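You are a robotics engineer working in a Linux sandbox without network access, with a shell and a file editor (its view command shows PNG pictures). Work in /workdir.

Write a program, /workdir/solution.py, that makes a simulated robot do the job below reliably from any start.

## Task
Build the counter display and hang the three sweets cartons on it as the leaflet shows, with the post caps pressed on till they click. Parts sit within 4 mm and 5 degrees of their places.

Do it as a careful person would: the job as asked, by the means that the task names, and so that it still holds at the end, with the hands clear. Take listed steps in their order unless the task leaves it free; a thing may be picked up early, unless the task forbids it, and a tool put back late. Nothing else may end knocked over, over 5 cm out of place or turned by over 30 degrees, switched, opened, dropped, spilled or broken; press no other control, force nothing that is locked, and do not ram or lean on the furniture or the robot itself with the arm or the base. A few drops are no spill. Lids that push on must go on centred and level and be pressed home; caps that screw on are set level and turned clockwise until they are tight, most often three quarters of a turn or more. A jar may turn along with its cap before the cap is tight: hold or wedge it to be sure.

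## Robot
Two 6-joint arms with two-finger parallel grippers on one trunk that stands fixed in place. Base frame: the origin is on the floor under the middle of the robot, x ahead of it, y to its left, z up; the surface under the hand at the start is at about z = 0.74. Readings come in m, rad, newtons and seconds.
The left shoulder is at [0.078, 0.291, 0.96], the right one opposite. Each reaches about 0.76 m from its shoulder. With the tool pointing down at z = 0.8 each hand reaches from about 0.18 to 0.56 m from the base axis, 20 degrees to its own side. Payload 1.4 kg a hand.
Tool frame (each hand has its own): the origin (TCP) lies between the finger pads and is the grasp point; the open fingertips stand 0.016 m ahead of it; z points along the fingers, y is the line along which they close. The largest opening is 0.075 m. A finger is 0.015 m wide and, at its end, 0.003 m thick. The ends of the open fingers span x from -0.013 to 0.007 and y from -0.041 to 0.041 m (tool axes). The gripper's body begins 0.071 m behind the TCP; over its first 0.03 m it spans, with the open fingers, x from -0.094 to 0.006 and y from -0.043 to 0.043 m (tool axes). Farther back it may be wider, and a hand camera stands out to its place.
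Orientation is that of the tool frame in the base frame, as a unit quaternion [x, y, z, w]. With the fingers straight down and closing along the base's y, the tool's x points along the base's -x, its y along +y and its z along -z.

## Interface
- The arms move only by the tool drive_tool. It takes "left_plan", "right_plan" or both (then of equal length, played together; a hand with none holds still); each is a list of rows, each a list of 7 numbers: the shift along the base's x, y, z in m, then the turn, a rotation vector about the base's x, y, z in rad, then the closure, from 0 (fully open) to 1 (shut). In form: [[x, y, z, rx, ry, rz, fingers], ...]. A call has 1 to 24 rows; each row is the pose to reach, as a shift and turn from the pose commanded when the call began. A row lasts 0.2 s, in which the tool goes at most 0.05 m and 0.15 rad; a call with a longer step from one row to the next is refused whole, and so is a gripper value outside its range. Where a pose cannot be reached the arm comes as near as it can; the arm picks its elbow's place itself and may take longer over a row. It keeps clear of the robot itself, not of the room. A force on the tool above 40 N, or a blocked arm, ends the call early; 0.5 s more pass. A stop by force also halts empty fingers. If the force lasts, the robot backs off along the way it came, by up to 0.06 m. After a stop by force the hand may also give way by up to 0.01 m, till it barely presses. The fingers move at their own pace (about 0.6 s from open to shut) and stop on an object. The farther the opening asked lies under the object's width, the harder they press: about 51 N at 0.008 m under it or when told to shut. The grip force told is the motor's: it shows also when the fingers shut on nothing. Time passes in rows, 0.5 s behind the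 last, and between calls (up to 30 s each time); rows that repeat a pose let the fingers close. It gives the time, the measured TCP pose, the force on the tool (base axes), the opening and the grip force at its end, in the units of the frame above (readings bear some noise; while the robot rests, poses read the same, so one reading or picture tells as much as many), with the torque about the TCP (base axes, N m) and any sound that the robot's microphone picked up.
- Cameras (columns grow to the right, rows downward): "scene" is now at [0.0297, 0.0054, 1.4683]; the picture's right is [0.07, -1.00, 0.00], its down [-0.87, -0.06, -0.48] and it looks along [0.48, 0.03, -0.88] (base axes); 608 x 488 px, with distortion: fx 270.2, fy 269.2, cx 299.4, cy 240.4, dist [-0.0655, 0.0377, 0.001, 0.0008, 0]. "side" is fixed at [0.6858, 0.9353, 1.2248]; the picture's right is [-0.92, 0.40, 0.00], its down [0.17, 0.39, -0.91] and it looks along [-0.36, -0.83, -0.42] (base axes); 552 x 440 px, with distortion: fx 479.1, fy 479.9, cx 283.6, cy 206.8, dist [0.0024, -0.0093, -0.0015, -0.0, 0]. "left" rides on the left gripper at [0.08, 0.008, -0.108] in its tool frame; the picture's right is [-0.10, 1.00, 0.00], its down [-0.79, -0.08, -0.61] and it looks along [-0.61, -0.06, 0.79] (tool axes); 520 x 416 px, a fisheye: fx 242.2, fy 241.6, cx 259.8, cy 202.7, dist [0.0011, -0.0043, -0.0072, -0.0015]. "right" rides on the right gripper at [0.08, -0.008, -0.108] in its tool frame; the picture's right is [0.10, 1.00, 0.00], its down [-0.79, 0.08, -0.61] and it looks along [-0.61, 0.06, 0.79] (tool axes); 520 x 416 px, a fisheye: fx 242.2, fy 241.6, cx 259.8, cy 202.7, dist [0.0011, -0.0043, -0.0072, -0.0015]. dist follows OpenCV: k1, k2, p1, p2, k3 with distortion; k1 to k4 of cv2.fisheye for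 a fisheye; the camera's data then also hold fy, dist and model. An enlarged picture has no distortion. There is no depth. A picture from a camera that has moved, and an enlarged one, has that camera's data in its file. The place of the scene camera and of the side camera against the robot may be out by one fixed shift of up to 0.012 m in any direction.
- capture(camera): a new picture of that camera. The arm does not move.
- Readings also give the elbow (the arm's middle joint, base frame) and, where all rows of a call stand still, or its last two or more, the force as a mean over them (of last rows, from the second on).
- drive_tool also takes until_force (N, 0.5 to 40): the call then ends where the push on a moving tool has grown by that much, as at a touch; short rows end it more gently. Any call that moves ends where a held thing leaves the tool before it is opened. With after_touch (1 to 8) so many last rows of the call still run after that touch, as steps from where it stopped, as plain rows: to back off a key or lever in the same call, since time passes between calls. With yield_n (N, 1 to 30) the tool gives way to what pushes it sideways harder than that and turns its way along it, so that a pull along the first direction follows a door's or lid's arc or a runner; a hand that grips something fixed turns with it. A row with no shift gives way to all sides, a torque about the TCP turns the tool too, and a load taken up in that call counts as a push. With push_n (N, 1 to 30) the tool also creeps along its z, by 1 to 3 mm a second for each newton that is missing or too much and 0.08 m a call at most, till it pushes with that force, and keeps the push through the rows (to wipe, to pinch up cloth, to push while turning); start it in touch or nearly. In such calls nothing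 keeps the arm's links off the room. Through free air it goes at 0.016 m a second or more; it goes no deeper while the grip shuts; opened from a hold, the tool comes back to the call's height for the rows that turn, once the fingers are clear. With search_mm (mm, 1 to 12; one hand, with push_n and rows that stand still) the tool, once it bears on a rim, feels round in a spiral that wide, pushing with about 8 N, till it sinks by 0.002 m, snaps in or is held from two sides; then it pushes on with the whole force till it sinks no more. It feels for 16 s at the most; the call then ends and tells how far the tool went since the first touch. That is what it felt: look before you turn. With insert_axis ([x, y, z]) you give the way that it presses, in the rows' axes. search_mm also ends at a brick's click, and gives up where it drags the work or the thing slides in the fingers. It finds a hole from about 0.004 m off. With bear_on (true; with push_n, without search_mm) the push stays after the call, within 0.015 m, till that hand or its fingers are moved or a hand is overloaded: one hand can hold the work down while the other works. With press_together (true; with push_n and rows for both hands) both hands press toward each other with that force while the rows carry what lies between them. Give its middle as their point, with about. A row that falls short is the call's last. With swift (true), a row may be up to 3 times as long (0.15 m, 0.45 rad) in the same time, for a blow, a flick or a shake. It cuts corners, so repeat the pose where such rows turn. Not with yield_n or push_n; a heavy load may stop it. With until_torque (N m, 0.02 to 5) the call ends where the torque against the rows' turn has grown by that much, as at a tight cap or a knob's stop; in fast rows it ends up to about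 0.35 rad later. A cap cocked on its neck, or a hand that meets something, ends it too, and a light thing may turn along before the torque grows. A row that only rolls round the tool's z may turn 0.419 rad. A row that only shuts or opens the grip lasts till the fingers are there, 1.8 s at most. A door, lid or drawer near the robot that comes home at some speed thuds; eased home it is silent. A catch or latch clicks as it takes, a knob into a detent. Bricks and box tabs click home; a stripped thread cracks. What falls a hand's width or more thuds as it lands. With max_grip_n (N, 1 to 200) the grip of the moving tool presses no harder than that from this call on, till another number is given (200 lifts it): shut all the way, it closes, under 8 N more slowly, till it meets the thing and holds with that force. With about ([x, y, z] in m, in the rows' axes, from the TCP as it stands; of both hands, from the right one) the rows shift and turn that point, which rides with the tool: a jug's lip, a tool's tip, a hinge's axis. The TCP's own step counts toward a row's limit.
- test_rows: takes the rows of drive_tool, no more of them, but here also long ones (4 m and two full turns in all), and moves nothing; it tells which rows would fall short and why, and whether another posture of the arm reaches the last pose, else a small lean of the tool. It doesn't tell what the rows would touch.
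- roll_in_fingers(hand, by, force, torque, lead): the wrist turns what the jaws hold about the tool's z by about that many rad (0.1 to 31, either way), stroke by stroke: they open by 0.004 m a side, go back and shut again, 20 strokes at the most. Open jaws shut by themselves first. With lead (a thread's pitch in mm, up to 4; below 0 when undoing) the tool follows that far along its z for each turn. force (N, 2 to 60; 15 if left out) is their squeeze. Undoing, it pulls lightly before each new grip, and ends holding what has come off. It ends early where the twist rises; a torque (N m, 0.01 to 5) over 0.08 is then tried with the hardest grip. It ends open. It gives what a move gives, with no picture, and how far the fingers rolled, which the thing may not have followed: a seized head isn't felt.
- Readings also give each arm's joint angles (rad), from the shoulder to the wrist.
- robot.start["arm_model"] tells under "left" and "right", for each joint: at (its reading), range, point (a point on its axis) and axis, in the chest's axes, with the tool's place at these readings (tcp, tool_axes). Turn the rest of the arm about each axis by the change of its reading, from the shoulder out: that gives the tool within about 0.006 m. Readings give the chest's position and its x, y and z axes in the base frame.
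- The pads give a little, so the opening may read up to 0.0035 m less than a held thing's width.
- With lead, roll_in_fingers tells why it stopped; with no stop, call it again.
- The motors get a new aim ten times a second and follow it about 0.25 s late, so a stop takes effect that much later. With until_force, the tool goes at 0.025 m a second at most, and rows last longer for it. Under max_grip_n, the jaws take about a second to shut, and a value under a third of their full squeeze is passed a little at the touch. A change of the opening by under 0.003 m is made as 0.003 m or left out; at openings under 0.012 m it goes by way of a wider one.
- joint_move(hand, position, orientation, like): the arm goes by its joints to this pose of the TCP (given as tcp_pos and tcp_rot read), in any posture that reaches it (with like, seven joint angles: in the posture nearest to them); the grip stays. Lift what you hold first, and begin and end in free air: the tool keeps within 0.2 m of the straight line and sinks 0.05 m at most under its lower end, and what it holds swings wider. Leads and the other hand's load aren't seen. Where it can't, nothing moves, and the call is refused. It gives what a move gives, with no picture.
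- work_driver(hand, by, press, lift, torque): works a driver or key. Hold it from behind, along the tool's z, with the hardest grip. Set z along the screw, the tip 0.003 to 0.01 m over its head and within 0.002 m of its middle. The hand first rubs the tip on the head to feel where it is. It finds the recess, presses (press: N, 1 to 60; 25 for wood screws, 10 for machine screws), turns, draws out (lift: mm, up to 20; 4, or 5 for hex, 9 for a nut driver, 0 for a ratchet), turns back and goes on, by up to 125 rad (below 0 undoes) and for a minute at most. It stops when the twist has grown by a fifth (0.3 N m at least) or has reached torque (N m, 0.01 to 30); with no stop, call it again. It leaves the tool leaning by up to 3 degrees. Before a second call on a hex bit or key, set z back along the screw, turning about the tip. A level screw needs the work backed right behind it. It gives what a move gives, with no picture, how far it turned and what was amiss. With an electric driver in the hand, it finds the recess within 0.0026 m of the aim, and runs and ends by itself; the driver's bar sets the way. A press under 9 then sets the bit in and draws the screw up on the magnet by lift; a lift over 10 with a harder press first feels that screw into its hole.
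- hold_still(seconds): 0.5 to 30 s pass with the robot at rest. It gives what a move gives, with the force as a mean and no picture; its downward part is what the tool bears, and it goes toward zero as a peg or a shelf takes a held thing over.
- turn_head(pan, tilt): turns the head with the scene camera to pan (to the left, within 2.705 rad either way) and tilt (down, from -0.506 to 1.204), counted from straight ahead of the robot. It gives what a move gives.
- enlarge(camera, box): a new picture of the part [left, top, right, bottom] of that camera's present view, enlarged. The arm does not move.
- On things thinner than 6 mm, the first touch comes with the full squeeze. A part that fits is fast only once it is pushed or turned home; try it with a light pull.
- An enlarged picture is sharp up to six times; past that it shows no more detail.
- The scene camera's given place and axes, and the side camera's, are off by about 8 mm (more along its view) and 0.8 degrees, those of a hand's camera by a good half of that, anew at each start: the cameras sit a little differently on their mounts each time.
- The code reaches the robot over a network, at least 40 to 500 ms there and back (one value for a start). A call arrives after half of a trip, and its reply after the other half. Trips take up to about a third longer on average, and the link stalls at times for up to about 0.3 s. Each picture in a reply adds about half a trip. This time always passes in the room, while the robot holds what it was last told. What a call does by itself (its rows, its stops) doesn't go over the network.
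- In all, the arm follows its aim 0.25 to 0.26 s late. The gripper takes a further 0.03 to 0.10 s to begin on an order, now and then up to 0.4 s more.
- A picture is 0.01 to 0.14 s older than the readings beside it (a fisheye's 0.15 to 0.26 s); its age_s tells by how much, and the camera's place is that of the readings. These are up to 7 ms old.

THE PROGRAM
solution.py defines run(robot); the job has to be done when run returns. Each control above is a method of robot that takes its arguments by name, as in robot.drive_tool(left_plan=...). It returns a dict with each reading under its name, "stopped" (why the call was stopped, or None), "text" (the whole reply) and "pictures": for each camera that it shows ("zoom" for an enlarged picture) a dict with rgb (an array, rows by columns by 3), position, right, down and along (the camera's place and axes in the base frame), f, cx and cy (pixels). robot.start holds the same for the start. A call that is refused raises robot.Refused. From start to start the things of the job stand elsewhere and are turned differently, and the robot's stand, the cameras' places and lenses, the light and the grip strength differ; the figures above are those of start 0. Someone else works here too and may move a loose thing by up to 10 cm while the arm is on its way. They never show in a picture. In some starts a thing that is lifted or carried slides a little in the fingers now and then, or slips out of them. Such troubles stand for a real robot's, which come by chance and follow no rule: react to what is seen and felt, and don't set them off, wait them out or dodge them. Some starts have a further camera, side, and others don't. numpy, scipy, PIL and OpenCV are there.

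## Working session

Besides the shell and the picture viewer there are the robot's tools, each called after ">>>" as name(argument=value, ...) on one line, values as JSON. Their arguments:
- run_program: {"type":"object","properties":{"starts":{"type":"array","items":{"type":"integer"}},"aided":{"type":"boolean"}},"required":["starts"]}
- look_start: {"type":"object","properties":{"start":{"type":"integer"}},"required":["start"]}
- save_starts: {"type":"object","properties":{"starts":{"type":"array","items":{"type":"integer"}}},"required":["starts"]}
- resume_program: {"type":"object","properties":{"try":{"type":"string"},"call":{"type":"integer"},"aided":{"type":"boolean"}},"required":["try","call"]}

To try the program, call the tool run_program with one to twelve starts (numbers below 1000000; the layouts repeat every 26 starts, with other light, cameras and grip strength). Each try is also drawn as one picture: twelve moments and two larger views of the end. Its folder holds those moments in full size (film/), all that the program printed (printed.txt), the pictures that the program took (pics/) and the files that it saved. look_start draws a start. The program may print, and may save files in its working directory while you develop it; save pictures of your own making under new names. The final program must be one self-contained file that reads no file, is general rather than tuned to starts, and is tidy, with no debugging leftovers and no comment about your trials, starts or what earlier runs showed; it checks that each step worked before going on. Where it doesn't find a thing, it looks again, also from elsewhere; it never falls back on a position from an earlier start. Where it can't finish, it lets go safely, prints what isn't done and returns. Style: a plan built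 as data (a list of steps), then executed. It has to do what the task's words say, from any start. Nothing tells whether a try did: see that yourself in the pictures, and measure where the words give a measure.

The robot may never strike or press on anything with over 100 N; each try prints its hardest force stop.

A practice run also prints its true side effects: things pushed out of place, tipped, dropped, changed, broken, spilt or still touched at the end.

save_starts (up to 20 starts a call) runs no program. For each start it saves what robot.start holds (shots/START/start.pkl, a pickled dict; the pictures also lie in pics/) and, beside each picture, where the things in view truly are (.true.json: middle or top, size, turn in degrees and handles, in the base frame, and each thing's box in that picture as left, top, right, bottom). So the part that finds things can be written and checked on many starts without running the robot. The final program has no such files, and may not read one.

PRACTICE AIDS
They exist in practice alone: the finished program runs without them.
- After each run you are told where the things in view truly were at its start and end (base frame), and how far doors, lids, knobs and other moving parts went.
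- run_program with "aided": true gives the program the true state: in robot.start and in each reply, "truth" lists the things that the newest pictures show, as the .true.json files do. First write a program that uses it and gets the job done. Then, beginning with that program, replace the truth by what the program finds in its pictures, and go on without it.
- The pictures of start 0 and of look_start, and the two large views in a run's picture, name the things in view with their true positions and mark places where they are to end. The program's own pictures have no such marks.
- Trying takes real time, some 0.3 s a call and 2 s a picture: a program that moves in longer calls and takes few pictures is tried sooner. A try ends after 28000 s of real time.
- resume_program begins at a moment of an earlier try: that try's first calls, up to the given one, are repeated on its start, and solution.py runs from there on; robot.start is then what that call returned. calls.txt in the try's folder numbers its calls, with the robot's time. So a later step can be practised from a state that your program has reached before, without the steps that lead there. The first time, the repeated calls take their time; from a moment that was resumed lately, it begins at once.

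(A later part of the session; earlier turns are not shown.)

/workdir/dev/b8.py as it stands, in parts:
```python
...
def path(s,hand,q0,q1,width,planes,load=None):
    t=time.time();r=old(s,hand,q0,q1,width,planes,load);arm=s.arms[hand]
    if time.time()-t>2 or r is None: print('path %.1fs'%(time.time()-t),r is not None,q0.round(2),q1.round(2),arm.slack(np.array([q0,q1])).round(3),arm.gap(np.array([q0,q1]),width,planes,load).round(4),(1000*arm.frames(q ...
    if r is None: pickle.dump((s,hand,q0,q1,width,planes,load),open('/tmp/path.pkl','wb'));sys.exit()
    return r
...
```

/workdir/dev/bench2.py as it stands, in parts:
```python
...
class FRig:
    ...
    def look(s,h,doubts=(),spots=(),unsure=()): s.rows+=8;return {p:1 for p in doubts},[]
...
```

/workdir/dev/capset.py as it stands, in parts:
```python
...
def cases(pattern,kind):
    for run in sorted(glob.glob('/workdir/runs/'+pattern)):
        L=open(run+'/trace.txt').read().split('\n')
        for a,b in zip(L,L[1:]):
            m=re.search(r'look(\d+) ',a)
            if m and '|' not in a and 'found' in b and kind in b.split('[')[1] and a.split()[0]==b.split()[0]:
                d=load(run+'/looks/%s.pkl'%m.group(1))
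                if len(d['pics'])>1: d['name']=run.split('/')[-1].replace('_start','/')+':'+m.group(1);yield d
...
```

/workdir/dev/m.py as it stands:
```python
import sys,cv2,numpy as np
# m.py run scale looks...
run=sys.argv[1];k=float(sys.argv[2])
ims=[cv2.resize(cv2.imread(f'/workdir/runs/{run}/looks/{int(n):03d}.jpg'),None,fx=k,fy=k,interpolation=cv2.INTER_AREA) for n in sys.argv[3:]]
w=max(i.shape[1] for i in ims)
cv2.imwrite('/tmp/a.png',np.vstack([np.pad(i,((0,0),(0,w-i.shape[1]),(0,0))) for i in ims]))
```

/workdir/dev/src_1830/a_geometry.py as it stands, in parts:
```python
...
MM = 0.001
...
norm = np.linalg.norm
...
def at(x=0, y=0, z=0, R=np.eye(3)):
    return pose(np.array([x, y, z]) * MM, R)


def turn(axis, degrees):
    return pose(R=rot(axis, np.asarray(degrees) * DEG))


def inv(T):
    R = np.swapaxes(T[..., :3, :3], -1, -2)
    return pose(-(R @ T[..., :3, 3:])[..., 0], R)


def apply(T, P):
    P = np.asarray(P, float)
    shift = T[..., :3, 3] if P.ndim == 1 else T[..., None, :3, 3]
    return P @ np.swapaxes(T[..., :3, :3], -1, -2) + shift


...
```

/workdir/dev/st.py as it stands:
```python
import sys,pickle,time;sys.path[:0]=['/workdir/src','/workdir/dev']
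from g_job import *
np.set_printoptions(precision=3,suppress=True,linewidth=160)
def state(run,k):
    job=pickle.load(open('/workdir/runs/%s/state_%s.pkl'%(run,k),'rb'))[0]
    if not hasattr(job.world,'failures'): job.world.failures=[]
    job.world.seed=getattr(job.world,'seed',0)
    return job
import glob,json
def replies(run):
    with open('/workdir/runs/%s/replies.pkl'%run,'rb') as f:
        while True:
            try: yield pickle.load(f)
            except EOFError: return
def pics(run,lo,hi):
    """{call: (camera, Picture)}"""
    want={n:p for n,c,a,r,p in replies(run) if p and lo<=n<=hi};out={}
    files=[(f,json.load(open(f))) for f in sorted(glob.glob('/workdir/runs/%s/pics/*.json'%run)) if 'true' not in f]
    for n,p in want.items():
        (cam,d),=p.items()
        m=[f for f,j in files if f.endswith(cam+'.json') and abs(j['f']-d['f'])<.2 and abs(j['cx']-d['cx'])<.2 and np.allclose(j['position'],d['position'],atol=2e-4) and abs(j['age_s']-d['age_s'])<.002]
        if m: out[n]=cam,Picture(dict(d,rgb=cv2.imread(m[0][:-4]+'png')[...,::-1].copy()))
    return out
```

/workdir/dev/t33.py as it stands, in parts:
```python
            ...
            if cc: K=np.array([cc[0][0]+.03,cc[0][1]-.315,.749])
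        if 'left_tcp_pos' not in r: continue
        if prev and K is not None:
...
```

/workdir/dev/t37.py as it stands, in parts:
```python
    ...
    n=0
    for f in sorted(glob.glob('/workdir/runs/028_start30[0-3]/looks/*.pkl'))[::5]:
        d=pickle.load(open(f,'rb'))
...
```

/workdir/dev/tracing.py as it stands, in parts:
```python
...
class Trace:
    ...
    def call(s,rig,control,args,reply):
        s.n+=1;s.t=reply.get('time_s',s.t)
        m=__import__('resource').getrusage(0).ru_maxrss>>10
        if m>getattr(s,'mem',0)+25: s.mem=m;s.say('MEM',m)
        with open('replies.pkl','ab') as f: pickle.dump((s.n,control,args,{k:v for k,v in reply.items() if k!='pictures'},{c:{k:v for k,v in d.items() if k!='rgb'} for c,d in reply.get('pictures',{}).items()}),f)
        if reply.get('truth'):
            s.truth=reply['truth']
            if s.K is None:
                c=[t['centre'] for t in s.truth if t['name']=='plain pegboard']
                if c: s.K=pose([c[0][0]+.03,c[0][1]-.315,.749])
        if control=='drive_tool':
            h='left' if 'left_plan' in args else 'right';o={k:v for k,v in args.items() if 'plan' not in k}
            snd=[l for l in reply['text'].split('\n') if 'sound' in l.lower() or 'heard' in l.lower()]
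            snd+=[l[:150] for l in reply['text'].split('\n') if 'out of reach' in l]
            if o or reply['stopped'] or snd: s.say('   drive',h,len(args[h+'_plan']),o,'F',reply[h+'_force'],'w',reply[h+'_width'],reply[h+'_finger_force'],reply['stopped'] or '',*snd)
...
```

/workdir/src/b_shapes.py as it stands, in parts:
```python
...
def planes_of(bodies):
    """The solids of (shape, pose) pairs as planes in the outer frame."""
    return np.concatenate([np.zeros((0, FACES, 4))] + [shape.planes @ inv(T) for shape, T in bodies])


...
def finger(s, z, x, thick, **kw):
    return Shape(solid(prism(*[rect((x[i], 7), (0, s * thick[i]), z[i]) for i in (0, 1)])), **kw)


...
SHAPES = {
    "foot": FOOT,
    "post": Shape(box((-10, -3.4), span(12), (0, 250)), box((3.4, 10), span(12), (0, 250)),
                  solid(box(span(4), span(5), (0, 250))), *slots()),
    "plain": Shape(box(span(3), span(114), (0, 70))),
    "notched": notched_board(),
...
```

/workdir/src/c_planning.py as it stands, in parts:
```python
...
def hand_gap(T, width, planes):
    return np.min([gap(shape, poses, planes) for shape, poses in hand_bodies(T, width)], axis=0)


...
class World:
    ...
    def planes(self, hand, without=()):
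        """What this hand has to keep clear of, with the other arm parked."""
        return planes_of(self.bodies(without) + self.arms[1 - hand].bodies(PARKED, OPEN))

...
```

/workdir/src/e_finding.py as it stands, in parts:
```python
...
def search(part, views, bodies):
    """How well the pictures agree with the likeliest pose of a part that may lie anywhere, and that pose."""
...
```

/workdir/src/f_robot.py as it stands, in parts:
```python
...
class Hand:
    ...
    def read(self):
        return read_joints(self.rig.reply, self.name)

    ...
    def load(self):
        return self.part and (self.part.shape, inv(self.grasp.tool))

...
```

```bash
cd /workdir/dev; python3 - <<'E' | cut -c1-250 | head -50
from st import *
for n,c,a,r,p in replies('032_start312'):
    if 519<=n<=552:
        t=[t for t in r.get('truth') or [] if 'yellow' in t['name']]
        h='left' if 'left_plan' in a else 'right'
        print(n,c,h[0],len(a.get(h+'_plan',[])),r.get('time_s'),r.get(h+'_tcp_pos'),r.get(h+'_width'),r.get('heard'),t and (t[0]['centre'],t[0]['yaw'],t[0]['tilt']))
E
python3 m.py 032_start312 0.6 105 106 | head -3; grep -v "miss\|MEM" ../runs/032_start321/trace.txt | sed -n '/^\[542 /,$p' | grep "kit\|TROUBLE\|found\|heard" | cut -c1-200 | head -40
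```

```text
519 enlarge r 0 None None None None ([0.402, 0.08, 0.872], 90.0, 1)
520 drive_tool l 16 855.2 [0.3492, 0.0057, 0.879] 0.0512 None ([0.402, 0.08, 0.872], 90.0, 1)
521 capture r 0 None None None None ([0.402, 0.08, 0.872], 90.0, 1)
522 enlarge r 0 None None None None ([0.402, 0.08, 0.872], 90.0, 1)
523 drive_tool l 2 857.6 [0.3473, 0.0084, 0.8769] 0.0512 None ([0.402, 0.08, 0.872], 90.0, 1)
524 drive_tool l 8 860.9 [0.3897, 0.0095, 0.8731] 0.0512 None ([0.402, 0.08, 0.872], 90.0, 1)
525 drive_tool l 2 862.1 [0.3899, 0.0073, 0.8722] 0.0512 None ([0.402, 0.08, 0.872], 90.0, 0)
526 drive_tool l 2 863.3 [0.3885, 0.0078, 0.8713] 0.0512 None ([0.402, 0.08, 0.872], 90.0, 1)
527 drive_tool l 2 864.5 [0.3903, 0.0084, 0.8729] 0.0512 None ([0.402, 0.08, 0.872], 90.0, 1)
528 drive_tool l 2 865.9 [0.3902, 0.0089, 0.8672] 0.0512 None ([0.402, 0.079, 0.872], 90.0, 1)
529 drive_tool l 1 867.2 [0.3905, 0.0084, 0.8676] 0.065 None ([0.403, 0.091, 0.876], 88.0, 9)
530 drive_tool l 7 869.4 [0.3476, 0.0084, 0.8783] 0.065 None ([0.399, 0.081, 0.872], 57.0, 2)
531 capture r 0 None None None None ([0.399, 0.081, 0.872], 57.0, 2)
532 enlarge r 0 None None None None ([0.399, 0.081, 0.872], 57.0, 2)
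533 drive_tool l 24 876.3 [0.2203, 0.5365, 1.0633] 0.065 None ([0.399, 0.081, 0.872], 57.0, 2)
534 drive_tool l 2 877.5 [0.1961, 0.5473, 1.0663] 0.065 None ([0.399, 0.081, 0.872], 57.0, 2)
535 enlarge r 0 None None None None ([0.399, 0.081, 0.872], 57.0, 2)
536 capture r 0 None None None None ([0.399, 0.081, 0.872], 57.0, 2)
537 enlarge r 0 None None None None ([0.399, 0.081, 0.872], 57.0, 2)
538 enlarge r 0 None None None None ([0.399, 0.081, 0.872], 57.0, 2)
539 enlarge r 0 None None None None ([0.399, 0.081, 0.872], 57.0, 2)
540 enlarge r 0 None None None None ([0.399, 0.081, 0.872], 57.0, 2)
541 enlarge r 0 None None None None ([0.399, 0.081, 0.872], 57.0, 2)
542 enlarge r 0 None None None None ([0.399, 0.081, 0.872], 57.0, 2)
543 enlarge r 0 None None None None ([0.399, 0.081, 0.872], 57.0, 2)
544 enlarge r 0 None None None None ([0.399, 0.081, 0.872], 57.0, 2)
545 capture r 0 None None None None ([0.399, 0.081, 0.872], 57.0, 2)
546 drive_tool r 24 892.3 [0.4463, -0.0483, 1.1345] 0.0531 None ([0.399, 0.081, 0.872], 57.0, 2)
547 drive_tool r 21 897.4 [0.3801, 0.0734, 0.8056] 0.0531 None ([0.417, 0.081, 0.873], 90.0, 4)
548 capture r 0 None None None None ([0.417, 0.081, 0.873], 90.0, 4)
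549 enlarge r 0 None None None None ([0.417, 0.081, 0.873], 90.0, 4)
550 enlarge r 0 None None None None ([0.417, 0.081, 0.873], 90.0, 4)
551 drive_tool r 24 905.2 [0.3803, -0.4234, 1.0287] 0.0531 None ([0.42, 0.08, 0.873], 89.0, 1)
552 drive_tool r 10 908.1 [0.1837, -0.5443, 1.0625] 0.0531 None ([0.42, 0.08, 0.873], 89.0, 1)
[575 965/1804] TROUBLE the cap has turned too far in the fingers 
[576 965/1809] kit 0.35 0.34 [-1.  -1.5  0.   0.   0.  -0.2]
[595 1011/1900]    drive left 1 {} F [-0.6, 0.5, -0.7] w 0.0422 0.0  heard: thud
[602 1013/1909] TROUBLE the cap is not where it was 
[605 1025/1923] kit 0.34 0.39 [12.5 -4.6 -0.  -0.  -0.   5.6]
[613 1025/1939] found cap None  v1.00 m0.15(t1) v0.34 m0.33(t90) v0.30 m0.32(t90)
[618 1045/1953] found cap [226.0, -193.0, 5.0] ERR[1.1, 1.1, 0.2] yaw7 tilt 90/90 v0.81 m0.47(t90) v0.84 m0.54(t86) v0.83 m0.51(t87)
[625 1061/1976] found cap [225.0, -194.0, 6.0] ERR[-0.2, 0.5, 0.5] yaw12 tilt 90/90 v0.93 m0.80(t90) v0.93 m0.78(t90) v0.85 m0.78(t90)
[629 1070/1990] found cap [225.0, -194.0, 5.0] ERR[0.3, 0.0, 0.4] yaw-13 tilt 90/90 v0.90 m0.81(t90) v0.90 m0.76(t90) v0.87 m0.75(t90)
[651 1114/2063] found cap [-165.0, 68.0, 14.0] ERR[-0.4, -0.4, -0.0] yaw-21 tilt 90/90 v0.97 m0.74(t90) v0.96 m0.74(t90) v0.97 m0.74(t90)
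[655 1121/2075] found cap [-166.0, 67.0, 14.0] ERR[-0.5, -0.6, 0.0] yaw-85 tilt 90/90 v0.90 m0.76(t90) v0.90 m0.76(t90) v0.94 m0.75(t90)
[675 1166/2154]    drive right 1 {} F [4.3, 1.3, 0.9] w 0.0374 0.1  heard: thud
[682 1168/2167] TROUBLE the cap is not where it was 
[684 1176/2175] kit 0.33 0.37 [12.8 -5.1 -0.  -0.  -0.   5.6]
[692 1176/2191] found cap None  v1.00 m0.16(t0) v0.34 m0.33(t90) v0.32 m0.32(t90)
[696 1194/2210] found cap None  v0.53 m0.55(t90) v0.51 m0.55(t90) v0.52 m0.51(t90)
[701 1210/2227] found cap [59.0, -121.0, 22.0] ERR[-1.7, -11.8, 7.9] yaw-26 tilt 86/90 v1.00 m0.18(t1) v0.83 m0.45(t86) v0.83 m0.45(t85)
[707 1225/2246] found cap None  v1.00 m0.04(t86) v-108.95 m0.00(t90) v-105.21 m0.00(t86)
[707 1225/2246] TROUBLE the cap is not where it was 
[709 1232/2258] kit 0.33 0.37 [12.7 -5.2 -0.  -0.  -0.   5.7]
[717 1232/2275] found cap None  v1.00 m0.17(t0) v0.33 m0.32(t90) v0.28 m0.39(t90)
[721 1251/2298] found cap None  v1.00 m0.17(t0) v0.53 m0.45(t90) v0.52 m0.48(t92)
[725 1263/2324] found cap None  v1.00 m0.17(t0) v0.54 m0.45(t85) v0.53 m0.33(t90)
[729 1279/2351] found cap None  v1.00 m0.17(t0) v0.54 m0.45(t85) v0.41 m0.40(t0)
[734 1300/2387] found cap None  v1.00 m0.17(t0) v0.41 m0.40(t0) v0.39 m0.43(t87)
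[738 1324/2423] found cap [4.0, -117.0, 53.0] ERR[-56.7, -7.6, 38.9] yaw-69 tilt 0/90 v1.00 m0.17(t0) v0.41 m0.43(t0) v0.40 m0.43(t3)
[745 1352/2456] found cap None  v1.00 m0.29(t1) v0.11 m0.29(t0) v0.09 m0.28(t1)
[745 1352/2456] TROUBLE the cap is not where it was 
[748 1363/2471] kit 0.33 0.37 [12.9 -5.2 -0.  -0.  -0.   5.5]
[756 1363/2488] found cap None  v1.00 m0.16(t0) v0.33 m0.32(t90) v0.30 m0.32(t90)
[760 1382/2508] found cap None  v1.00 m0.16(t0) v0.22 m0.27(t1) v0.21 m0.24(t0)
[765 1399/2526] found cap None  v1.00 m0.16(t0) v0.31 m0.36(t90) v0.37 m0.39(t87)
[769 1413/2550] found cap None  v1.00 m0.17(t1) v0.51 m0.41(t89) v0.51 m0.41(t89)
[774 1435/2582] found cap None  v1.00 m0.17(t1) v0.51 m0.41(t89) v0.51 m0.41(t89)
[778 1453/2604] found cap [61.0, -109.0, 15.0] ERR[0.3, -0.2, 0.7] yaw-5 tilt 87/90 v1.00 m0.18(t1) v0.92 m0.49(t87) v0.92 m0.44(t90)
[781 1466/2620] TROUBLE there is no way to get at the cap 
[782 1466/2630] kit 0.33 0.37 [12.8 -5.2 -0.  -0.  -0.   5.5]
[783 1466/2641] TROUBLE there is no way to get at the cap 
```

View /tmp/a.png

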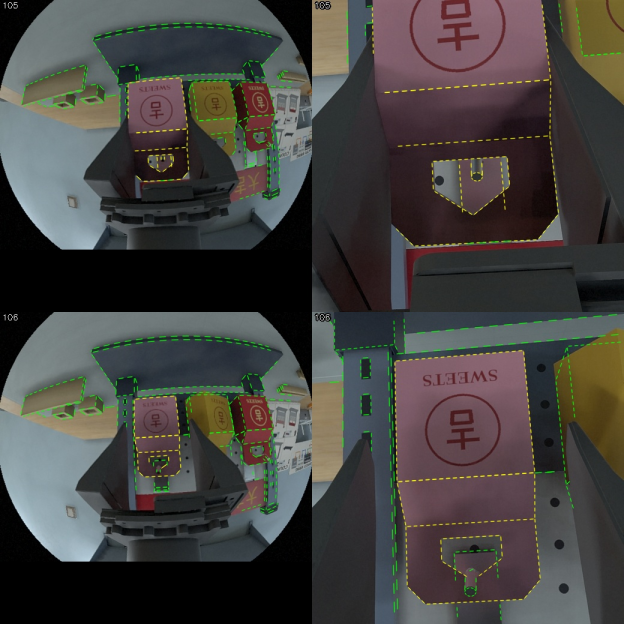

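```bash
cd /workdir/dev; cat > t41.py <<'E'
from st import *
import os
for d in sorted(glob.glob('/workdir/runs/0[23]*')):
    if not os.path.exists(d+'/replies.pkl') or not os.path.exists(d+'/state_13.pkl'): continue
    run=os.path.basename(d);prev=None;out=[]
    for n,c,a,r,p in replies(run):
        T={t['name']:t for t in r.get('truth') or [] if 'carton' in t['name'] and 'tilt' in t and t['centre'][2]>.86}
        if c=='drive_tool' and prev is not None:
            h='left' if 'left_plan' in a else 'right';tcp=np.array(r[h+'_tcp_pos'])
            for k,t in T.items():
                if k in prev and .86<prev[k]['centre'][2]<.88 and abs(prev[k]['centre'][1]-tcp[1])>.04 and abs(prev[k]['yaw']%180-90)<5:
                    dy=norm(np.subtract(t['centre'],prev[k]['centre']))*1e3;da=abs((t['yaw']-prev[k]['yaw']+90)%180-90)
                    if (dy>2.5 or da>3.5) and norm(tcp-t['centre'])<.2: out.append('%d %s n%d w%.0f %s d%.0f a%.0f'%(n,h[0],len(a[h+'_plan']),r[h+'_width']*1e3,k[:3],dy,da))
        if T: prev=T
    print(run[:3],run[9:],out[:5]) if out else None
E
python3 t41.py 2>&1 | cut -c1-220 | head -50; ls -d ../runs/0[23]*/state_13.pkl | wc -l; grep -n "FINGER\|def hand_bodies" -A6 ../src/b_shapes.py | head -50 | cut -c1-200
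```

```text
020 162 ['547 r n1 w65 yel d10 a3', '548 r n7 w65 yel d9 a2']
020 163 ['615 r n1 w65 red d12 a0', '616 r n7 w65 red d11 a4']
020 173 ['446 l n1 w65 red d8 a4', '447 l n7 w65 red d6 a4']
022 158 ['508 l n1 w65 yel d9 a1', '509 l n7 w65 yel d9 a4']
022 177 ['456 r n1 w65 red d13 a7', '478 l n1 w66 yel d8 a3', '479 l n7 w66 yel d8 a4']
024 214 ['501 r n1 w65 red d8 a3', '502 r n7 w65 red d8 a2']
024 217 ['475 l n1 w65 red d5 a3', '476 l n7 w65 red d4 a5', '498 r n1 w66 yel d10 a2', '499 r n7 w66 yel d8 a1']
024 221 ['468 r n1 w65 red d12 a7']
024 222 ['482 l n1 w65 yel d4 a2', '483 l n7 w65 yel d4 a0']
025 262 ['564 l n1 w65 yel d11 a1', '565 l n7 w65 yel d10 a9']
025 269 ['799 r n1 w65 yel d9 a2', '800 r n7 w65 yel d8 a1']
025 275 ['539 r n1 w65 red d9 a3', '540 r n7 w65 red d8 a1']
026 286 ['462 l n1 w65 red d9 a2', '463 l n7 w65 red d8 a2']
026 288 ['510 l n1 w66 yel d9 a5']
026 290 ['423 r n1 w65 red d10 a2', '424 r n7 w65 red d9 a1', '444 r n1 w65 yel d7 a2', '445 r n7 w65 yel d5 a1']
026 293 ['541 r n1 w65 yel d8 a1', '542 r n7 w65 yel d6 a1']
026 294 ['479 l n1 w65 red d9 a3', '480 l n7 w65 red d8 a3']
026 295 ['819 l n1 w65 red d9 a5', '845 r n1 w65 red d0 a5', '845 r n1 w65 yel d10 a1', '846 r n7 w65 yel d9 a2']
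026 296 ['527 r n1 w65 red d8 a4', '528 r n7 w65 red d7 a3', '548 r n1 w65 yel d7 a5']
026 297 ['510 r n1 w65 yel d9 a2', '511 r n7 w65 yel d8 a1']
028 299 ['812 l n1 w65 red d8 a4', '813 l n7 w65 red d6 a4']
028 300 ['580 l n1 w65 yel d9 a6']
028 301 ['535 l n1 w65 yel d5 a2', '536 l n7 w65 yel d4 a1']
028 303 ['621 l n1 w65 red d13 a3', '622 l n7 w65 red d12 a4']
028 304 ['514 l n1 w66 red d9 a1', '515 l n7 w66 red d8 a4']
028 305 ['563 r n1 w65 red d15 a5', '607 r n1 w65 yel d7 a3', '608 r n7 w65 yel d7 a3']
028 307 ['519 r n1 w65 red d12 a4', '520 r n7 w65 red d11 a3', '545 l n1 w65 yel d5 a2', '546 l n7 w65 yel d4 a8']
028 310 ['525 r n1 w65 red d8 a4', '526 r n7 w65 red d8 a1', '544 r n1 w65 yel d9 a3', '545 r n7 w65 yel d8 a1']
032 312 ['482 l n1 w65 red d11 a3', '483 l n7 w65 red d11 a5', '529 l n1 w65 yel d13 a2', '530 l n7 w65 yel d11 a31']
032 313 ['522 r n1 w65 red d9 a3', '523 r n7 w65 red d9 a2']
032 314 ['548 l n1 w65 yel d6 a2', '549 l n7 w65 yel d5 a3']
032 316 ['493 r n1 w65 red d3 a2', '494 r n7 w65 red d3 a0', '518 r n1 w65 yel d9 a4', '519 r n7 w65 yel d8 a2']
032 317 ['524 r n1 w65 yel d3 a1', '525 r n7 w65 yel d3 a0']
032 319 ['682 r n1 w65 red d9 a3', '683 r n7 w65 red d10 a1']
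032 320 ['482 l n1 w65 red d5 a3', '483 l n7 w65 red d4 a3']
032 322 ['550 r n1 w65 red d12 a0', '551 r n7 w65 red d9 a0', '577 r n1 w65 yel d10 a1', '578 r n7 w65 yel d8 a2']
44
153:FINGERS = {s: [finger(s, (16, -15), (-5, -34), (3, 10), spacing=3.5),
154-               finger(s, (-15, -62), (-34, -100), (10, 29), spacing=9, pad=0.5)] for s in (1, -1)}
155-PADS = Shape(solid(box((-7, 7), span(0.5), (-15, 16))), spacing=2)      # the space midway between the pads
156-PALM = Shape(solid(box((-94, 7), span(43), (-85, -62))), solid(box((-90, -12), span(31), (-190, -85))),
157-             solid(box((-15, 75), span(14), (-131, -117))), solid(box((71, 105), span(23), (-140, -104))), spacing=12, pad=3)
158-LIMBS = [Shape(solid(box(*size)), spacing=28, pad=8) for size in (
159-    (span(45, 10), span(48), (-110, 40)), (span(42), span(46), (-40, 305)),
--
163:def hand_bodies(T, width):
164-    """The hand's shapes with their poses, for tool poses T and openings."""
165-    shift = np.asarray(width)[..., None] * Y / 2
166:    return [(PALM, T)] + [(shape, T @ pose(s * shift)) for s in (1, -1) for shape in FINGERS[s]]
167-
168-
169-TRUNK = Shape(solid(box((-80, 138), span(455), (795, 848))), solid(box((-65, 15), span(40), (848, 1400))),
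170-              solid(box((-70, 70), span(70), (1400, 1520))))
171-# The arms refuse to come nearer to the trunk than this, going by their own readings.
172-GUARD = Shape(solid(prism(*[[(x, y, z) for x, z in ((-100, 775), (148, 775), (160, 787), (160, 858), (148, 870), (-100, 870))]
```

```bash
cd /workdir/dev; sed -n 60,155p ../src/b_shapes.py | grep -n "def finger" -A8 | cut -c1-200; grep -n "CARTON\b\|\"carton\":" -A4 ../src/b_shapes.py | head -20 | cut -c1-220; cat > t42.py <<'E'
from st import *
import os,re
for d in sorted(glob.glob('/workdir/runs/03[2]*')+glob.glob('/workdir/runs/02[68]*')):
    if not os.path.exists(d+'/state_13.pkl'): continue
    run=os.path.basename(d);txt=open(d+'/trace.txt').read();R={n:(c,a,r) for n,c,a,r,p in replies(run)}
    legs=[(int(m[1]),m[2],eval(m[3]),eval(m[4]),int(m[5]),int(m[6])) for m in re.finditer(r'\[(\d+) [^\]]*\] leg \w+ carton [\d.]+ (\w+) at (\[.*?\]) z (\[.*?\]) w(\d+) -> peg ([12])',txt)]
    for k in (1,2):
        L=[l for l in legs if l[5]==k]
        if not L: continue
        n0,h,p,z,w,_=L[-1]
        e=re.search(r'\[(\d+) [^\]]*\] entered',txt[txt.index('[%d '%n0):])
        if not e: continue
        n=int(e[1]);name=('red','yellow')[k-1]
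        def nb(n): return np.array([t['centre'] for t in R[n][2]['truth'] if name in t['name']][0])
        try: d1,d0=1e3*(nb(n+1)-nb(n))[1],1e3*(nb(n)-nb(n0))[1]
        except Exception: continue
        # nearest look before: tool pose
        f=[f for f in sorted(glob.glob(d+'/looks/*.pkl'))]
        m=re.findall(r'\[(\d+) [^\]]*\] look(\d+)',txt);lk=[b for a,b in m if int(a)<=n][-1]
        D=pickle.load(open(d+'/looks/%s.pkl'%lk,'rb'));G=inv(D['found'][0])@D['tool']
        if G[0,2]<0: G=turn(Z,180)@G
        pl=planes_of([(SHAPES['carton'],at(y=70))])
        print(run[6:],k,h[0],w,(G[:3,3]*1e3).round(),G[:3,2].round(2),'xup' if G[2,0]>0 else 'xdn','gap',[round(1e3*hand_gap(G[None],np.array([o*MM]),pl)[0],1) for o in (51,65)],'moved %.0f %.0f'%(d0,d1))
E
python3 t42.py 2>&1 | cut -c1-160 | head -64
```

```text
90:def finger(s, z, x, thick, **kw):
91-    return Shape(solid(prism(*[rect((x[i], 7), (0, s * thick[i]), z[i]) for i in (0, 1)])), **kw)
92-
93-
94-FINGERS = {s: [finger(s, (16, -15), (-5, -34), (3, 10), spacing=3.5),
95-               finger(s, (-15, -62), (-34, -100), (10, 29), spacing=9, pad=0.5)] for s in (1, -1)}
96-PADS = Shape(solid(box((-7, 7), span(0.5), (-15, 16))), spacing=2)      # the space midway between the pads
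250:    "carton": carton(),
251-}
art286 1 l 52 [-12.  -0.  41.] [ 0.64  0.01 -0.77] xdn gap [np.float64(2.8), np.float64(0.3)] moved 0 9
art286 2 l 52 [-4.  1. 53.] [ 0.72 -0.   -0.69] xdn gap [np.float64(3.2), np.float64(-0.0)] moved 0 2
art287 1 l 52 [-10.  -0.  45.] [ 0.64 -0.   -0.77] xdn gap [np.float64(3.7), np.float64(0.7)] moved 0 0
art287 2 r 52 [-12.   1.  40.] [ 0.99  0.01 -0.17] xdn gap [np.float64(8.1), np.float64(2.9)] moved 0 0
art288 1 r 52 [-14.   0.  40.] [ 0.98  0.   -0.19] xdn gap [np.float64(8.6), np.float64(3.0)] moved 0 0
art288 2 l 52 [-4. -1. 41.] [ 0.78 -0.01 -0.63] xdn gap [np.float64(4.1), np.float64(0.2)] moved 0 9
art289 1 l 52 [-13.  -0.  44.] [ 0.87  0.   -0.5 ] xdn gap [np.float64(8.3), np.float64(3.4)] moved 0 0
art289 2 r 52 [-15.  -1.  41.] [ 0.87  0.01 -0.5 ] xdn gap [np.float64(8.9), np.float64(3.5)] moved 0 0
art290 1 r 52 [-11.  -2.  41.] [ 0.65  0.01 -0.76] xdn gap [np.float64(3.6), np.float64(0.2)] moved 0 10
art290 2 r 52 [-11.  -1.  42.] [ 0.66  0.02 -0.76] xdn gap [np.float64(3.2), np.float64(0.6)] moved 0 7
art293 1 l 52 [-12.   0.  42.] [ 0.86 -0.   -0.52] xdn gap [np.float64(6.3), np.float64(2.6)] moved 0 0
art293 2 r 52 [-15.  -0.  41.] [ 0.98  0.   -0.19] xdn gap [np.float64(9.6), np.float64(3.5)] moved 0 0
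art294 1 l 52 [-5. -0. 42.] [ 0.77 -0.   -0.64] xdn gap [np.float64(3.8), np.float64(0.5)] moved 0 9
art294 2 r 52 [-16.   1.  40.] [ 0.86 -0.01 -0.51] xdn gap [np.float64(7.2), np.float64(2.2)] moved 0 0
art295 1 l 52 [-5. -1. 42.] [ 0.76 -0.01 -0.65] xdn gap [np.float64(3.6), np.float64(0.6)] moved 0 9
art295 2 r 52 [-4.  1. 43.] [ 0.77 -0.03 -0.64] xdn gap [np.float64(2.0), np.float64(-0.4)] moved 0 10
art296 1 r 52 [-3.  0. 43.] [ 0.77  0.01 -0.64] xdn gap [np.float64(2.5), np.float64(0.7)] moved 0 8
art296 2 r 52 [-4.  0. 44.] [ 0.77  0.   -0.64] xdn gap [np.float64(4.0), np.float64(0.1)] moved 0 7
art297 1 r 52 [-5. -0. 42.] [ 0.77 -0.   -0.64] xdn gap [np.float64(4.2), np.float64(-0.9)] moved 0 1
art297 2 r 52 [-13.  -1.  42.] [ 0.64  0.   -0.77] xdn gap [np.float64(3.4), np.float64(0.4)] moved 0 9
art299 1 l 52 [-12.   0.  43.] [ 0.64 -0.02 -0.77] xdn gap [np.float64(2.4), np.float64(0.4)] moved 0 8
art299 2 r 52 [-12.  -1.  41.] [ 0.94  0.01 -0.34] xdn gap [np.float64(8.8), np.float64(3.4)] moved 0 0
art300 1 r 52 [-14.  -0.  42.] [ 0.87 -0.   -0.5 ] xdn gap [np.float64(8.3), np.float64(3.2)] moved 0 0
art300 2 l 52 [-6. -0. 42.] [ 0.77  0.   -0.64] xdn gap [np.float64(4.4), np.float64(-0.6)] moved 0 9
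art301 1 r 52 [-12.   1.  42.] [ 0.76  0.   -0.65] xdn gap [np.float64(3.0), np.float64(-1.2)] moved 0 1
art301 2 l 52 [-3. -0. 42.] [ 0.78 -0.   -0.63] xdn gap [np.float64(3.4), np.float64(0.9)] moved 0 5
art303 1 l 52 [-13.   0.  43.] [ 0.65 -0.01 -0.76] xdn gap [np.float64(3.4), np.float64(0.4)] moved 0 13
art303 2 l 52 [-14.  -0.  42.] [ 0.99 -0.   -0.17] xdn gap [np.float64(9.0), np.float64(3.6)] moved 0 0
art304 1 l 52 [-4.  1. 41.] [ 0.77 -0.01 -0.64] xdn gap [np.float64(3.3), np.float64(0.2)] moved 0 9
art304 2 l 52 [-13.   0.  41.] [ 0.94 -0.   -0.35] xdn gap [np.float64(7.6), np.float64(2.5)] moved 0 0
art305 1 r 52 [-3. -1. 42.] [ 0.77 -0.   -0.64] xdn gap [np.float64(2.0), np.float64(0.8)] moved 0 15
art305 2 r 52 [-4. -1. 44.] [ 0.76 -0.01 -0.65] xdn gap [np.float64(3.2), np.float64(1.0)] moved 0 7
art307 1 r 52 [-3. -0. 43.] [ 0.77  0.01 -0.64] xdn gap [np.float64(3.3), np.float64(0.9)] moved 0 12
art307 2 l 52 [-9. -0. 45.] [ 0.65  0.   -0.76] xdn gap [np.float64(3.9), np.float64(0.7)] moved 0 5
art310 1 r 52 [-11.  -0.  43.] [ 0.64  0.   -0.77] xdn gap [np.float64(2.1), np.float64(1.2)] moved 0 8
art310 2 r 52 [-4. -1. 42.] [ 0.76 -0.01 -0.65] xdn gap [np.float64(2.4), np.float64(1.4)] moved 0 9
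art312 1 l 52 [-10.   1.  41.] [ 0.64 -0.   -0.77] xdn gap [np.float64(0.9), np.float64(0.8)] moved 0 11
art312 2 l 52 [-10.   1.  42.] [ 0.64 -0.01 -0.77] xdn gap [np.float64(1.2), np.float64(0.5)] moved -1 12
art313 1 r 52 [-11.  -1.  42.] [ 0.64  0.01 -0.77] xdn gap [np.float64(2.8), np.float64(1.4)] moved 0 9
art313 2 r 52 [-13.  -1.  38.] [ 0.99  0.   -0.17] xdn gap [np.float64(9.3), np.float64(4.2)] moved 0 0
art314 1 r 52 [-13.  -0.  40.] [ 0.98  0.   -0.18] xdn gap [np.float64(8.9), np.float64(3.3)] moved 0 0
art314 2 l 52 [-11.   0.  44.] [ 0.64 -0.   -0.77] xdn gap [np.float64(2.7), np.float64(0.9)] moved 0 6
art315 1 l 52 [-15.  -1.  40.] [ 0.86 -0.01 -0.51] xdn gap [np.float64(8.4), np.float64(3.1)] moved 0 0
art315 2 r 52 [-4. -1. 42.] [ 0.94 -0.03 -0.34] xdn gap [np.float64(5.4), np.float64(1.7)] moved 0 0
art316 1 r 52 [-12.   0.  44.] [ 0.65  0.   -0.76] xdn gap [np.float64(3.3), np.float64(0.5)] moved 0 3
art316 2 r 52 [-13.   0.  44.] [ 0.64  0.01 -0.77] xdn gap [np.float64(3.5), np.float64(-0.3)] moved 0 9
art317 1 l 52 [-12.  -0.  41.] [ 0.77 -0.01 -0.64] xdn gap [np.float64(4.5), np.float64(-0.5)] moved 0 -1
art317 2 r 52 [-11.   1.  43.] [ 0.64  0.01 -0.77] xdn gap [np.float64(1.8), np.float64(0.3)] moved 0 3
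art318 1 r 52 [-14.  -1.  42.] [ 0.86 -0.   -0.51] xdn gap [np.float64(8.4), np.float64(3.4)] moved 0 0
art318 2 l 52 [-14.  -0.  40.] [ 0.86 -0.01 -0.51] xdn gap [np.float64(7.8), np.float64(2.8)] moved 0 0
art319 1 r 52 [-16.  -1.  39.] [ 0.98  0.01 -0.2 ] xdn gap [np.float64(9.6), np.float64(3.8)] moved 0 0
art319 2 r 52 [-15.  -0.  41.] [ 0.87  0.01 -0.5 ] xdn gap [np.float64(8.5), np.float64(3.3)] moved 0 0
art320 1 l 52 [-5.  0. 43.] [ 0.77 -0.01 -0.64] xdn gap [np.float64(3.6), np.float64(0.7)] moved 0 5
art320 2 r 52 [-11.  -1.  42.] [ 0.87  0.01 -0.49] xdn gap [np.float64(6.9), np.float64(3.4)] moved 0 0
art322 1 r 52 [-4.  1. 41.] [ 0.77  0.   -0.64] xdn gap [np.float64(2.6), np.float64(-0.7)] moved 0 12
art322 2 r 52 [-12.   1.  43.] [ 0.64 -0.   -0.76] xdn gap [np.float64(2.6), np.float64(0.3)] moved 0 10
```

```bash
cd /workdir; sed -n 1,152p src/b_shapes.py | cut -c1-200 | sed -n '1,75p'; grep -n "def carton" -A14 src/b_shapes.py | cut -c1-200; grep -n "def gap" -B12 -A28 src/*.py | grep -v "^src/c_" | cut -c1-190 | head -70
```

```text
from a_geometry import *  # DEV


# ---------------------------------------------------------------- shapes

FACES, GROUP = 12, 16
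FAR = 0.04
BATCH = 250     # poses or points that are worked on at once, to spare memory


class Shape:
    """Edges to look for, convex solids that hide and obstruct, and surface points that must stay clear."""

    def __init__(self, *pieces, spacing=10, pad=0):
        edges = [e for edges, _ in pieces for e in edges]
        self.edges = np.array([e[:2] for e in edges], float).reshape(-1, 2, 3) * MM
        self.radii = np.array([e[2] if len(e) > 2 else 0 for e in edges]) * MM
        hulls = [ConvexHull(np.array(v, float) * MM) for _, solids in pieces for v in solids]
        self.planes = np.array([self._planes(h) for h in hulls]).reshape(-1, FACES, 4)
        self.corners = np.vstack([h.points for h in hulls] or [self.edges.reshape(-1, 3)])
        self.hulls = [h.points for h in hulls]
        self.centre = (self.corners.min(0) + self.corners.max(0)) / 2
        self.radius = norm(self.corners - self.centre, axis=1).max()
        self.pad = pad * MM
        if hulls:
            groups = np.array(self._groups(np.vstack([self._skin(h, spacing * MM) for h in hulls])))
            self.points = groups.reshape(-1, 3)
            self.groups = np.ascontiguousarray(np.insert(groups, 3, 1, axis=2).transpose(0, 2, 1), np.float32)
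            self.middles = self.groups.mean(2)
            self.spreads = norm(self.groups - self.middles[..., None], axis=1).max(1)

    def bare(self):
        """The same shape with no edges to look for."""
        other = copy.copy(self)
        other.edges, other.radii = self.edges[:0], self.radii[:0]
        return other

    def grown(self, by):
        """The same shape, hiding so much more all round."""
        other = copy.copy(self)
        other.planes = self.planes - [0, 0, 0, by]
        return other

    @staticmethod
    def _planes(hull):
        bounds = np.vstack([np.c_[np.eye(3), -hull.max_bound], np.c_[-np.eye(3), hull.min_bound]])
        planes = np.unique(hull.equations.round(6) + 0.0, axis=0)
        extra = [b for b in bounds if (planes[:, :3] @ b[:3]).max() < 0.999]
        return np.resize(np.vstack([planes, *extra]), (FACES, 4))

    @staticmethod
    def _skin(hull, spacing):
        found = []
        for a, b, c in hull.points[hull.simplices]:
            for u in np.linspace(0, 1, int(max(norm(b - a), norm(c - a)) / spacing * 2) + 2):
                found.append(np.linspace(a + u * (b - a), a + u * (c - a), int(u * norm(c - b) / spacing * 2) + 2))
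        found = np.vstack(found)
        depth = np.sort(found @ Shape._planes(hull)[:, :3].T + Shape._planes(hull)[:, 3], axis=1)
        found = found[np.argsort(-(depth > -1e-6).sum(1), kind="stable")]
        return np.vstack([hull.points, found[np.unique((found / spacing).round(), axis=0, return_index=True)[1]]])

    @staticmethod
    def _groups(points):
        if len(points) <= GROUP:
            return [np.resize(points, (GROUP, 3))]
        points = points[np.argsort(points[:, np.ptp(points, axis=0).argmax()])]
        half = GROUP * max(1, round(len(points) / GROUP / 2))
        return Shape._groups(points[:half]) + Shape._groups(points[half:])


def loop(P):
    return [(P[i - 1], P[i]) for i in range(len(P))]


def prism(A, B):
214:def carton():
215-    tab = [(-26, 65), (-26, 89), (-19, 96), (19, 96), (26, 89), (26, 65)]
216-    hole = [(-12, 71), (-12, 80), (0, 88), (12, 80), (12, 71)]
217-    frame = ([(-26, 65), (-26, 71), (26, 71), (26, 65)], [(-26, 88), (-26, 89), (-19, 96), (19, 96), (26, 89), (26, 88)],
218-             *[[(s * 26, 71), (s * 26, 88), (s * 12, 88), (s * 12, 71)] for s in (1, -1)])
219-    return Shape(box(span(17), span(26), (0, 50)), prism(rect(span(17), span(26), 50), rect(span(1.5), span(26), 65.5)),
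220-                 lines(plate(span(1.5), tab)), lines(plate(span(1.5), hole)), *[solid(plate(span(1.5), f)) for f in frame])
221-
222-
223-def hook():
224-    def rod(a, b):
225-        ring = [2 * np.array([0, np.cos(t), np.sin(t)]) for t in np.arange(4) * np.pi / 2]
226-        return rounded([(a, b)], 2), [[end + r for end in (a, b) for r in ring]]
227-
228-    root, knee, tip = np.array([[-6.7, 0, -30], [-52.8, 0, -30], [-59.4, 0, -24.8]])
src/b_shapes.py-101-    return piece[0], []
src/b_shapes.py-102-
src/b_shapes.py-103-
src/b_shapes.py-104-def solid(piece):
src/b_shapes.py-105-    return [], piece[1]
src/b_shapes.py-106-
src/b_shapes.py-107-
src/b_shapes.py-108-def planes_of(bodies):
src/b_shapes.py-109-    """The solids of (shape, pose) pairs as planes in the outer frame."""
src/b_shapes.py-110-    return np.concatenate([np.zeros((0, FACES, 4))] + [shape.planes @ inv(T) for shape, T in bodies])
src/b_shapes.py-111-
src/b_shapes.py-112-
src/b_shapes.py:113:def gap(shape, T, planes):
src/b_shapes.py-114-    """For each of the poses T, how far the shape stays from the solids; at most FAR."""
src/b_shapes.py-115-    out = np.full(len(T), FAR)
src/b_shapes.py-116-    if not len(planes) or not len(T):
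src/b_shapes.py-117-        return out
src/b_shapes.py-118-    if len(T) > 2 * BATCH:
src/b_shapes.py-119-        return np.concatenate([gap(shape, some, planes) for some in np.array_split(T, len(T) // BATCH)])
src/b_shapes.py-120-    planes, T = planes.astype(np.float32), T.astype(np.float32)
src/b_shapes.py-121-    centres = T @ np.append(shape.centre, 1).astype(np.float32)
src/b_shapes.py-122-    s, i = np.nonzero((np.swapaxes(planes, 0, 1) @ centres.T).max(0) < FAR + shape.radius + shape.pad)
src/b_shapes.py-123-    local = planes[s] @ T[i]
src/b_shapes.py-124-    g, k = np.nonzero((shape.middles @ local.transpose(1, 2, 0)).max(0) < FAR / 2 + shape.spreads[:, None] + shape.pad)
src/b_shapes.py-125-    distances = np.ascontiguousarray(np.swapaxes(local[k] @ shape.groups[g], 0, 1))
src/b_shapes.py-126-    np.minimum.at(out, i[k], distances.max(0).min(1) - shape.pad)
src/b_shapes.py-127-    return out
src/b_shapes.py-128-
src/b_shapes.py-129-
src/b_shapes.py-130-def hidden(P, eye, planes, skin=0.0004):
src/b_shapes.py-131-    """Which points have a solid between them and the eye."""
src/b_shapes.py-132-    if len(P) > 2 * BATCH:
src/b_shapes.py-133-        return np.concatenate([hidden(some, eye, planes, skin) for some in np.array_split(P, len(P) // BATCH)])
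src/b_shapes.py-134-    at_eye = planes @ np.append(eye, 1)
src/b_shapes.py-135-    outside = at_eye.max(1) + 2 * min(skin, 0) > 0
src/b_shapes.py-136-    planes, at_eye = planes[outside], at_eye[outside]
src/b_shapes.py-137-    height = (planes[..., :3] @ P.T + planes[..., 3:] + skin).astype(np.float32)
src/b_shapes.py-138-    rise = at_eye[..., None].astype(np.float32) + skin - height
src/b_shapes.py-139-    t = -height / np.where(np.abs(rise) < 1e-9, 1e-9, rise)
src/b_shapes.py-140-    return (np.where(rise < 0, t, 0).max(1).clip(0) < np.where(rise >= 0, t, 1).min(1).clip(None, 1)).any(0)
src/b_shapes.py-141-
--
```

```bash
cd /workdir/dev; cat >> t42.py <<'E'
        dense=[finger(1,(16,-15),(-5,-34),(3,10),spacing=1.5),finger(1,(-15,-62),(-34,-100),(10,29),spacing=1.5)] if 'dense' not in globals() else dense
        best=0
        for s in (1,-1):
          for f in dense:
            P=apply(G,f.points*[1,s,1]+[0,s*.0255,0]);Q=P.copy();Q[:,1]=.02
            ins=(np.einsum('sfk,pk->sfp',SHAPES['carton'].planes[...,:3],Q)+SHAPES['carton'].planes[...,3:]).max(1).min(0)<.0008
            if ins.any(): best=max(best,np.abs(P[ins,1]-G[1,3]).max())
        OUT.append((round(44-best*1e3,1),round(d1),round(G[2,2],2)))
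print(sorted(OUT))
E
sed -i 's/^import os,re/import os,re;OUT=[]/' t42.py; python3 t42.py 2>&1 | tail -1 | sed 's/np.float64//g' | cut -c1-1800
```

```text
[((-0.4), 10, (-0.64)), ((-0.0), 7, (-0.76)), ((0.0), 12, (-0.77)), ((0.2), 3, (-0.77)), ((0.2), 9, (-0.77)), ((0.2), 11, (-0.77)), ((0.3), 8, (-0.77)), ((0.3), 9, (-0.77)), ((0.3), 10, (-0.76)), ((0.6), 5, (-0.76)), ((0.6), 10, (-0.76)), ((0.6), 13, (-0.76)), ((0.7), 8, (-0.77)), ((0.7), 9, (-0.77)), ((0.7), 9, (-0.65)), ((0.7), 15, (-0.64)), ((0.8), 0, (-0.77)), ((0.8), 5, (-0.63)), ((0.8), 12, (-0.64)), ((0.9), 6, (-0.77)), ((1.0), 9, (-0.64)), ((1.1), 8, (-0.64)), ((1.2), 3, (-0.76)), ((1.2), 7, (-0.65)), ((1.2), 9, (-0.77)), ((1.3), 9, (-0.63)), ((1.3), 12, (-0.64)), ((1.7), 1, (-0.64)), ((1.7), 9, (-0.65)), ((1.7), 9, (-0.64)), ((1.8), 5, (-0.64)), ((1.9), 9, (-0.64)), ((2.0), 7, (-0.64)), ((3.7), -1, (-0.64)), ((3.8), 1, (-0.65)), ((3.8), 2, (-0.69)), ((7.5), 0, (-0.34)), ((9.9), 0, (-0.51)), ((9.9), 0, (-0.49)), ((10.0), 0, (-0.52)), ((10.1), 0, (-0.51)), ((10.1), 0, (-0.5)), ((10.1), 0, (-0.34)), ((10.1), 0, (-0.17)), ((10.2), 0, (-0.5)), ((10.2), 0, (-0.5)), ((10.3), 0, (-0.51)), ((10.3), 0, (-0.5)), ((10.3), 0, (-0.35)), ((10.6), 0, (-0.51)), ((10.6), 0, (-0.19)), ((10.6), 0, (-0.17)), ((10.7), 0, (-0.18)), ((10.7), 0, (-0.17)), ((10.9), 0, (-0.2)), ((10.9), 0, (-0.19))]
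```

```bash
cd /workdir; grep -n "def fit_edges" -A75 src/d_vision.py | cut -c1-200 | cut -d- -f2- | head -110
```

```text
141:def fit_edges(pics, shapes, place, prior, start=0, slack=0.0003):
    """Finds the unknowns x for which the edges fit the pictures. place(x) gives the cameras' and the shapes' poses."""
    n, eps, rng = len(prior), 1e-5, np.random.default_rng(0)
    weight, spread = np.linalg.inv(prior), prior
    fit = Fit(np.zeros(n) + start, weight, np.zeros(0), np.zeros(0))
    for k in range(3):
        cameras, poses = (np.array(a) for a in zip(*[place(fit.x + d) for d in eps * np.eye(n + 1, n, -1)]))
        data = []
        for c, pic in enumerate(pics):
            owner, middle, half = edge_pieces(pic, cameras[0, c], shapes, poses[0])
            if not len(owner):
                continue
            T = (inv(cameras[:, c, None]) @ poses)[:, owner]
            P = apply(T, middle[:, None])[:, :, 0]
            uv = pic.project(P)
            along = pic.project(apply(T[0], (middle + half)[:, None])[:, 0]) - uv[0]
            J = ((uv[1:] - uv[0]) * (unit(along) @ [[0, 1], [-1, 0]])).sum(2).T / eps
            sigma = np.hypot(0.5, slack * pic.focal[0] / norm(P[0], axis=1))
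            reach = 3 * np.sqrt(((J @ spread) * J).sum(1) + sigma**2) + 1.5
            data.append((J, *edge_hits(pic, uv[0], along, reach), sigma, owner))
        if not data:
            break
        J, offset, strength, sigma, owner = (np.concatenate(d) for d in zip(*data))
        starts = [np.zeros((1, n))]
        for _ in range(3 if k == 0 else 0):
            good = rng.permutation(np.flatnonzero(strength.max(1) > 0.3))
            rank = np.array([(owner[good[:i]] == owner[g]).sum() for i, g in enumerate(good)])
            starts.append(guesses(J, offset, strength, prior, 2 * sigma, good[np.argsort(rank, kind="stable")[:80]])[::12])
        change, information, match = refine(J, offset, strength, weight, fit.x, np.vstack(starts), sigma)
        fit = Fit(fit.x + change, information, owner, match)
        spread = 30 * np.linalg.inv(information) + prior * (0.02 if k == 0 else 0.002)
    return fit


def fit_cameras(pics, shapes, place, prior):
    """As fit_edges, but it starts anew from other guesses for as long as the pictures agree poorly."""
    fit = fit_edges(pics, shapes, place, prior)
    for start in np.random.default_rng(0).multivariate_normal(np.zeros(len(prior)), prior / 2, 30):
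        if fit.quality() < 0.44:
            fit = max(fit, fit_edges(pics, shapes, place, prior, start), key=Fit.quality)
    return fit


# ---------------------------------------------------------------- calibration

class Calibration:
    """Learns from the hand camera how an arm's readings differ from its true pose.

    Unknowns: the shoulder's place (6), joint offsets (6), the camera's seat (6), the joints' sag per N m (6).
    """

    def __init__(self, arm, told_mount):
        self.arm, self.told_base, self.told_mount = arm, arm.base, told_mount
        self.x = np.r_[np.zeros(18), np.array([0, 0.03, 0.1, 0.25, 0.4, 0]) * DEG]
        self.cov = np.diag(np.r_[sigmas(9, 0.8), 0.015, 0.015, 0.015, 0.04, 0.03, 0.04, sigmas(4, 0.4),
                                 np.array([0.001, 0.03, 0.08, 0.15, 0.2, 0.001]) * DEG] ** 2)
        self.learn(np.zeros(24))

    def learn(self, change):
        self.x = self.x + change
        self.arm.base = self.told_base @ twist(self.x[:6])
        self.arm.offset = self.bend(np.array([0, 0.6, 1.3, 0.8, np.pi / 2, 0]))

    @property
    def mount(self):
        return twist(self.x[12:18]) @ self.told_mount

    def bend(self, read):
        return self.x[6:12] + self.x[18:] * gravity_load(self.arm.side, read)

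    def true_joints(self, read):
        return read + self.bend(read)

    def read_joints(self, q):
        return q - self.bend(q - self.arm.offset)
```

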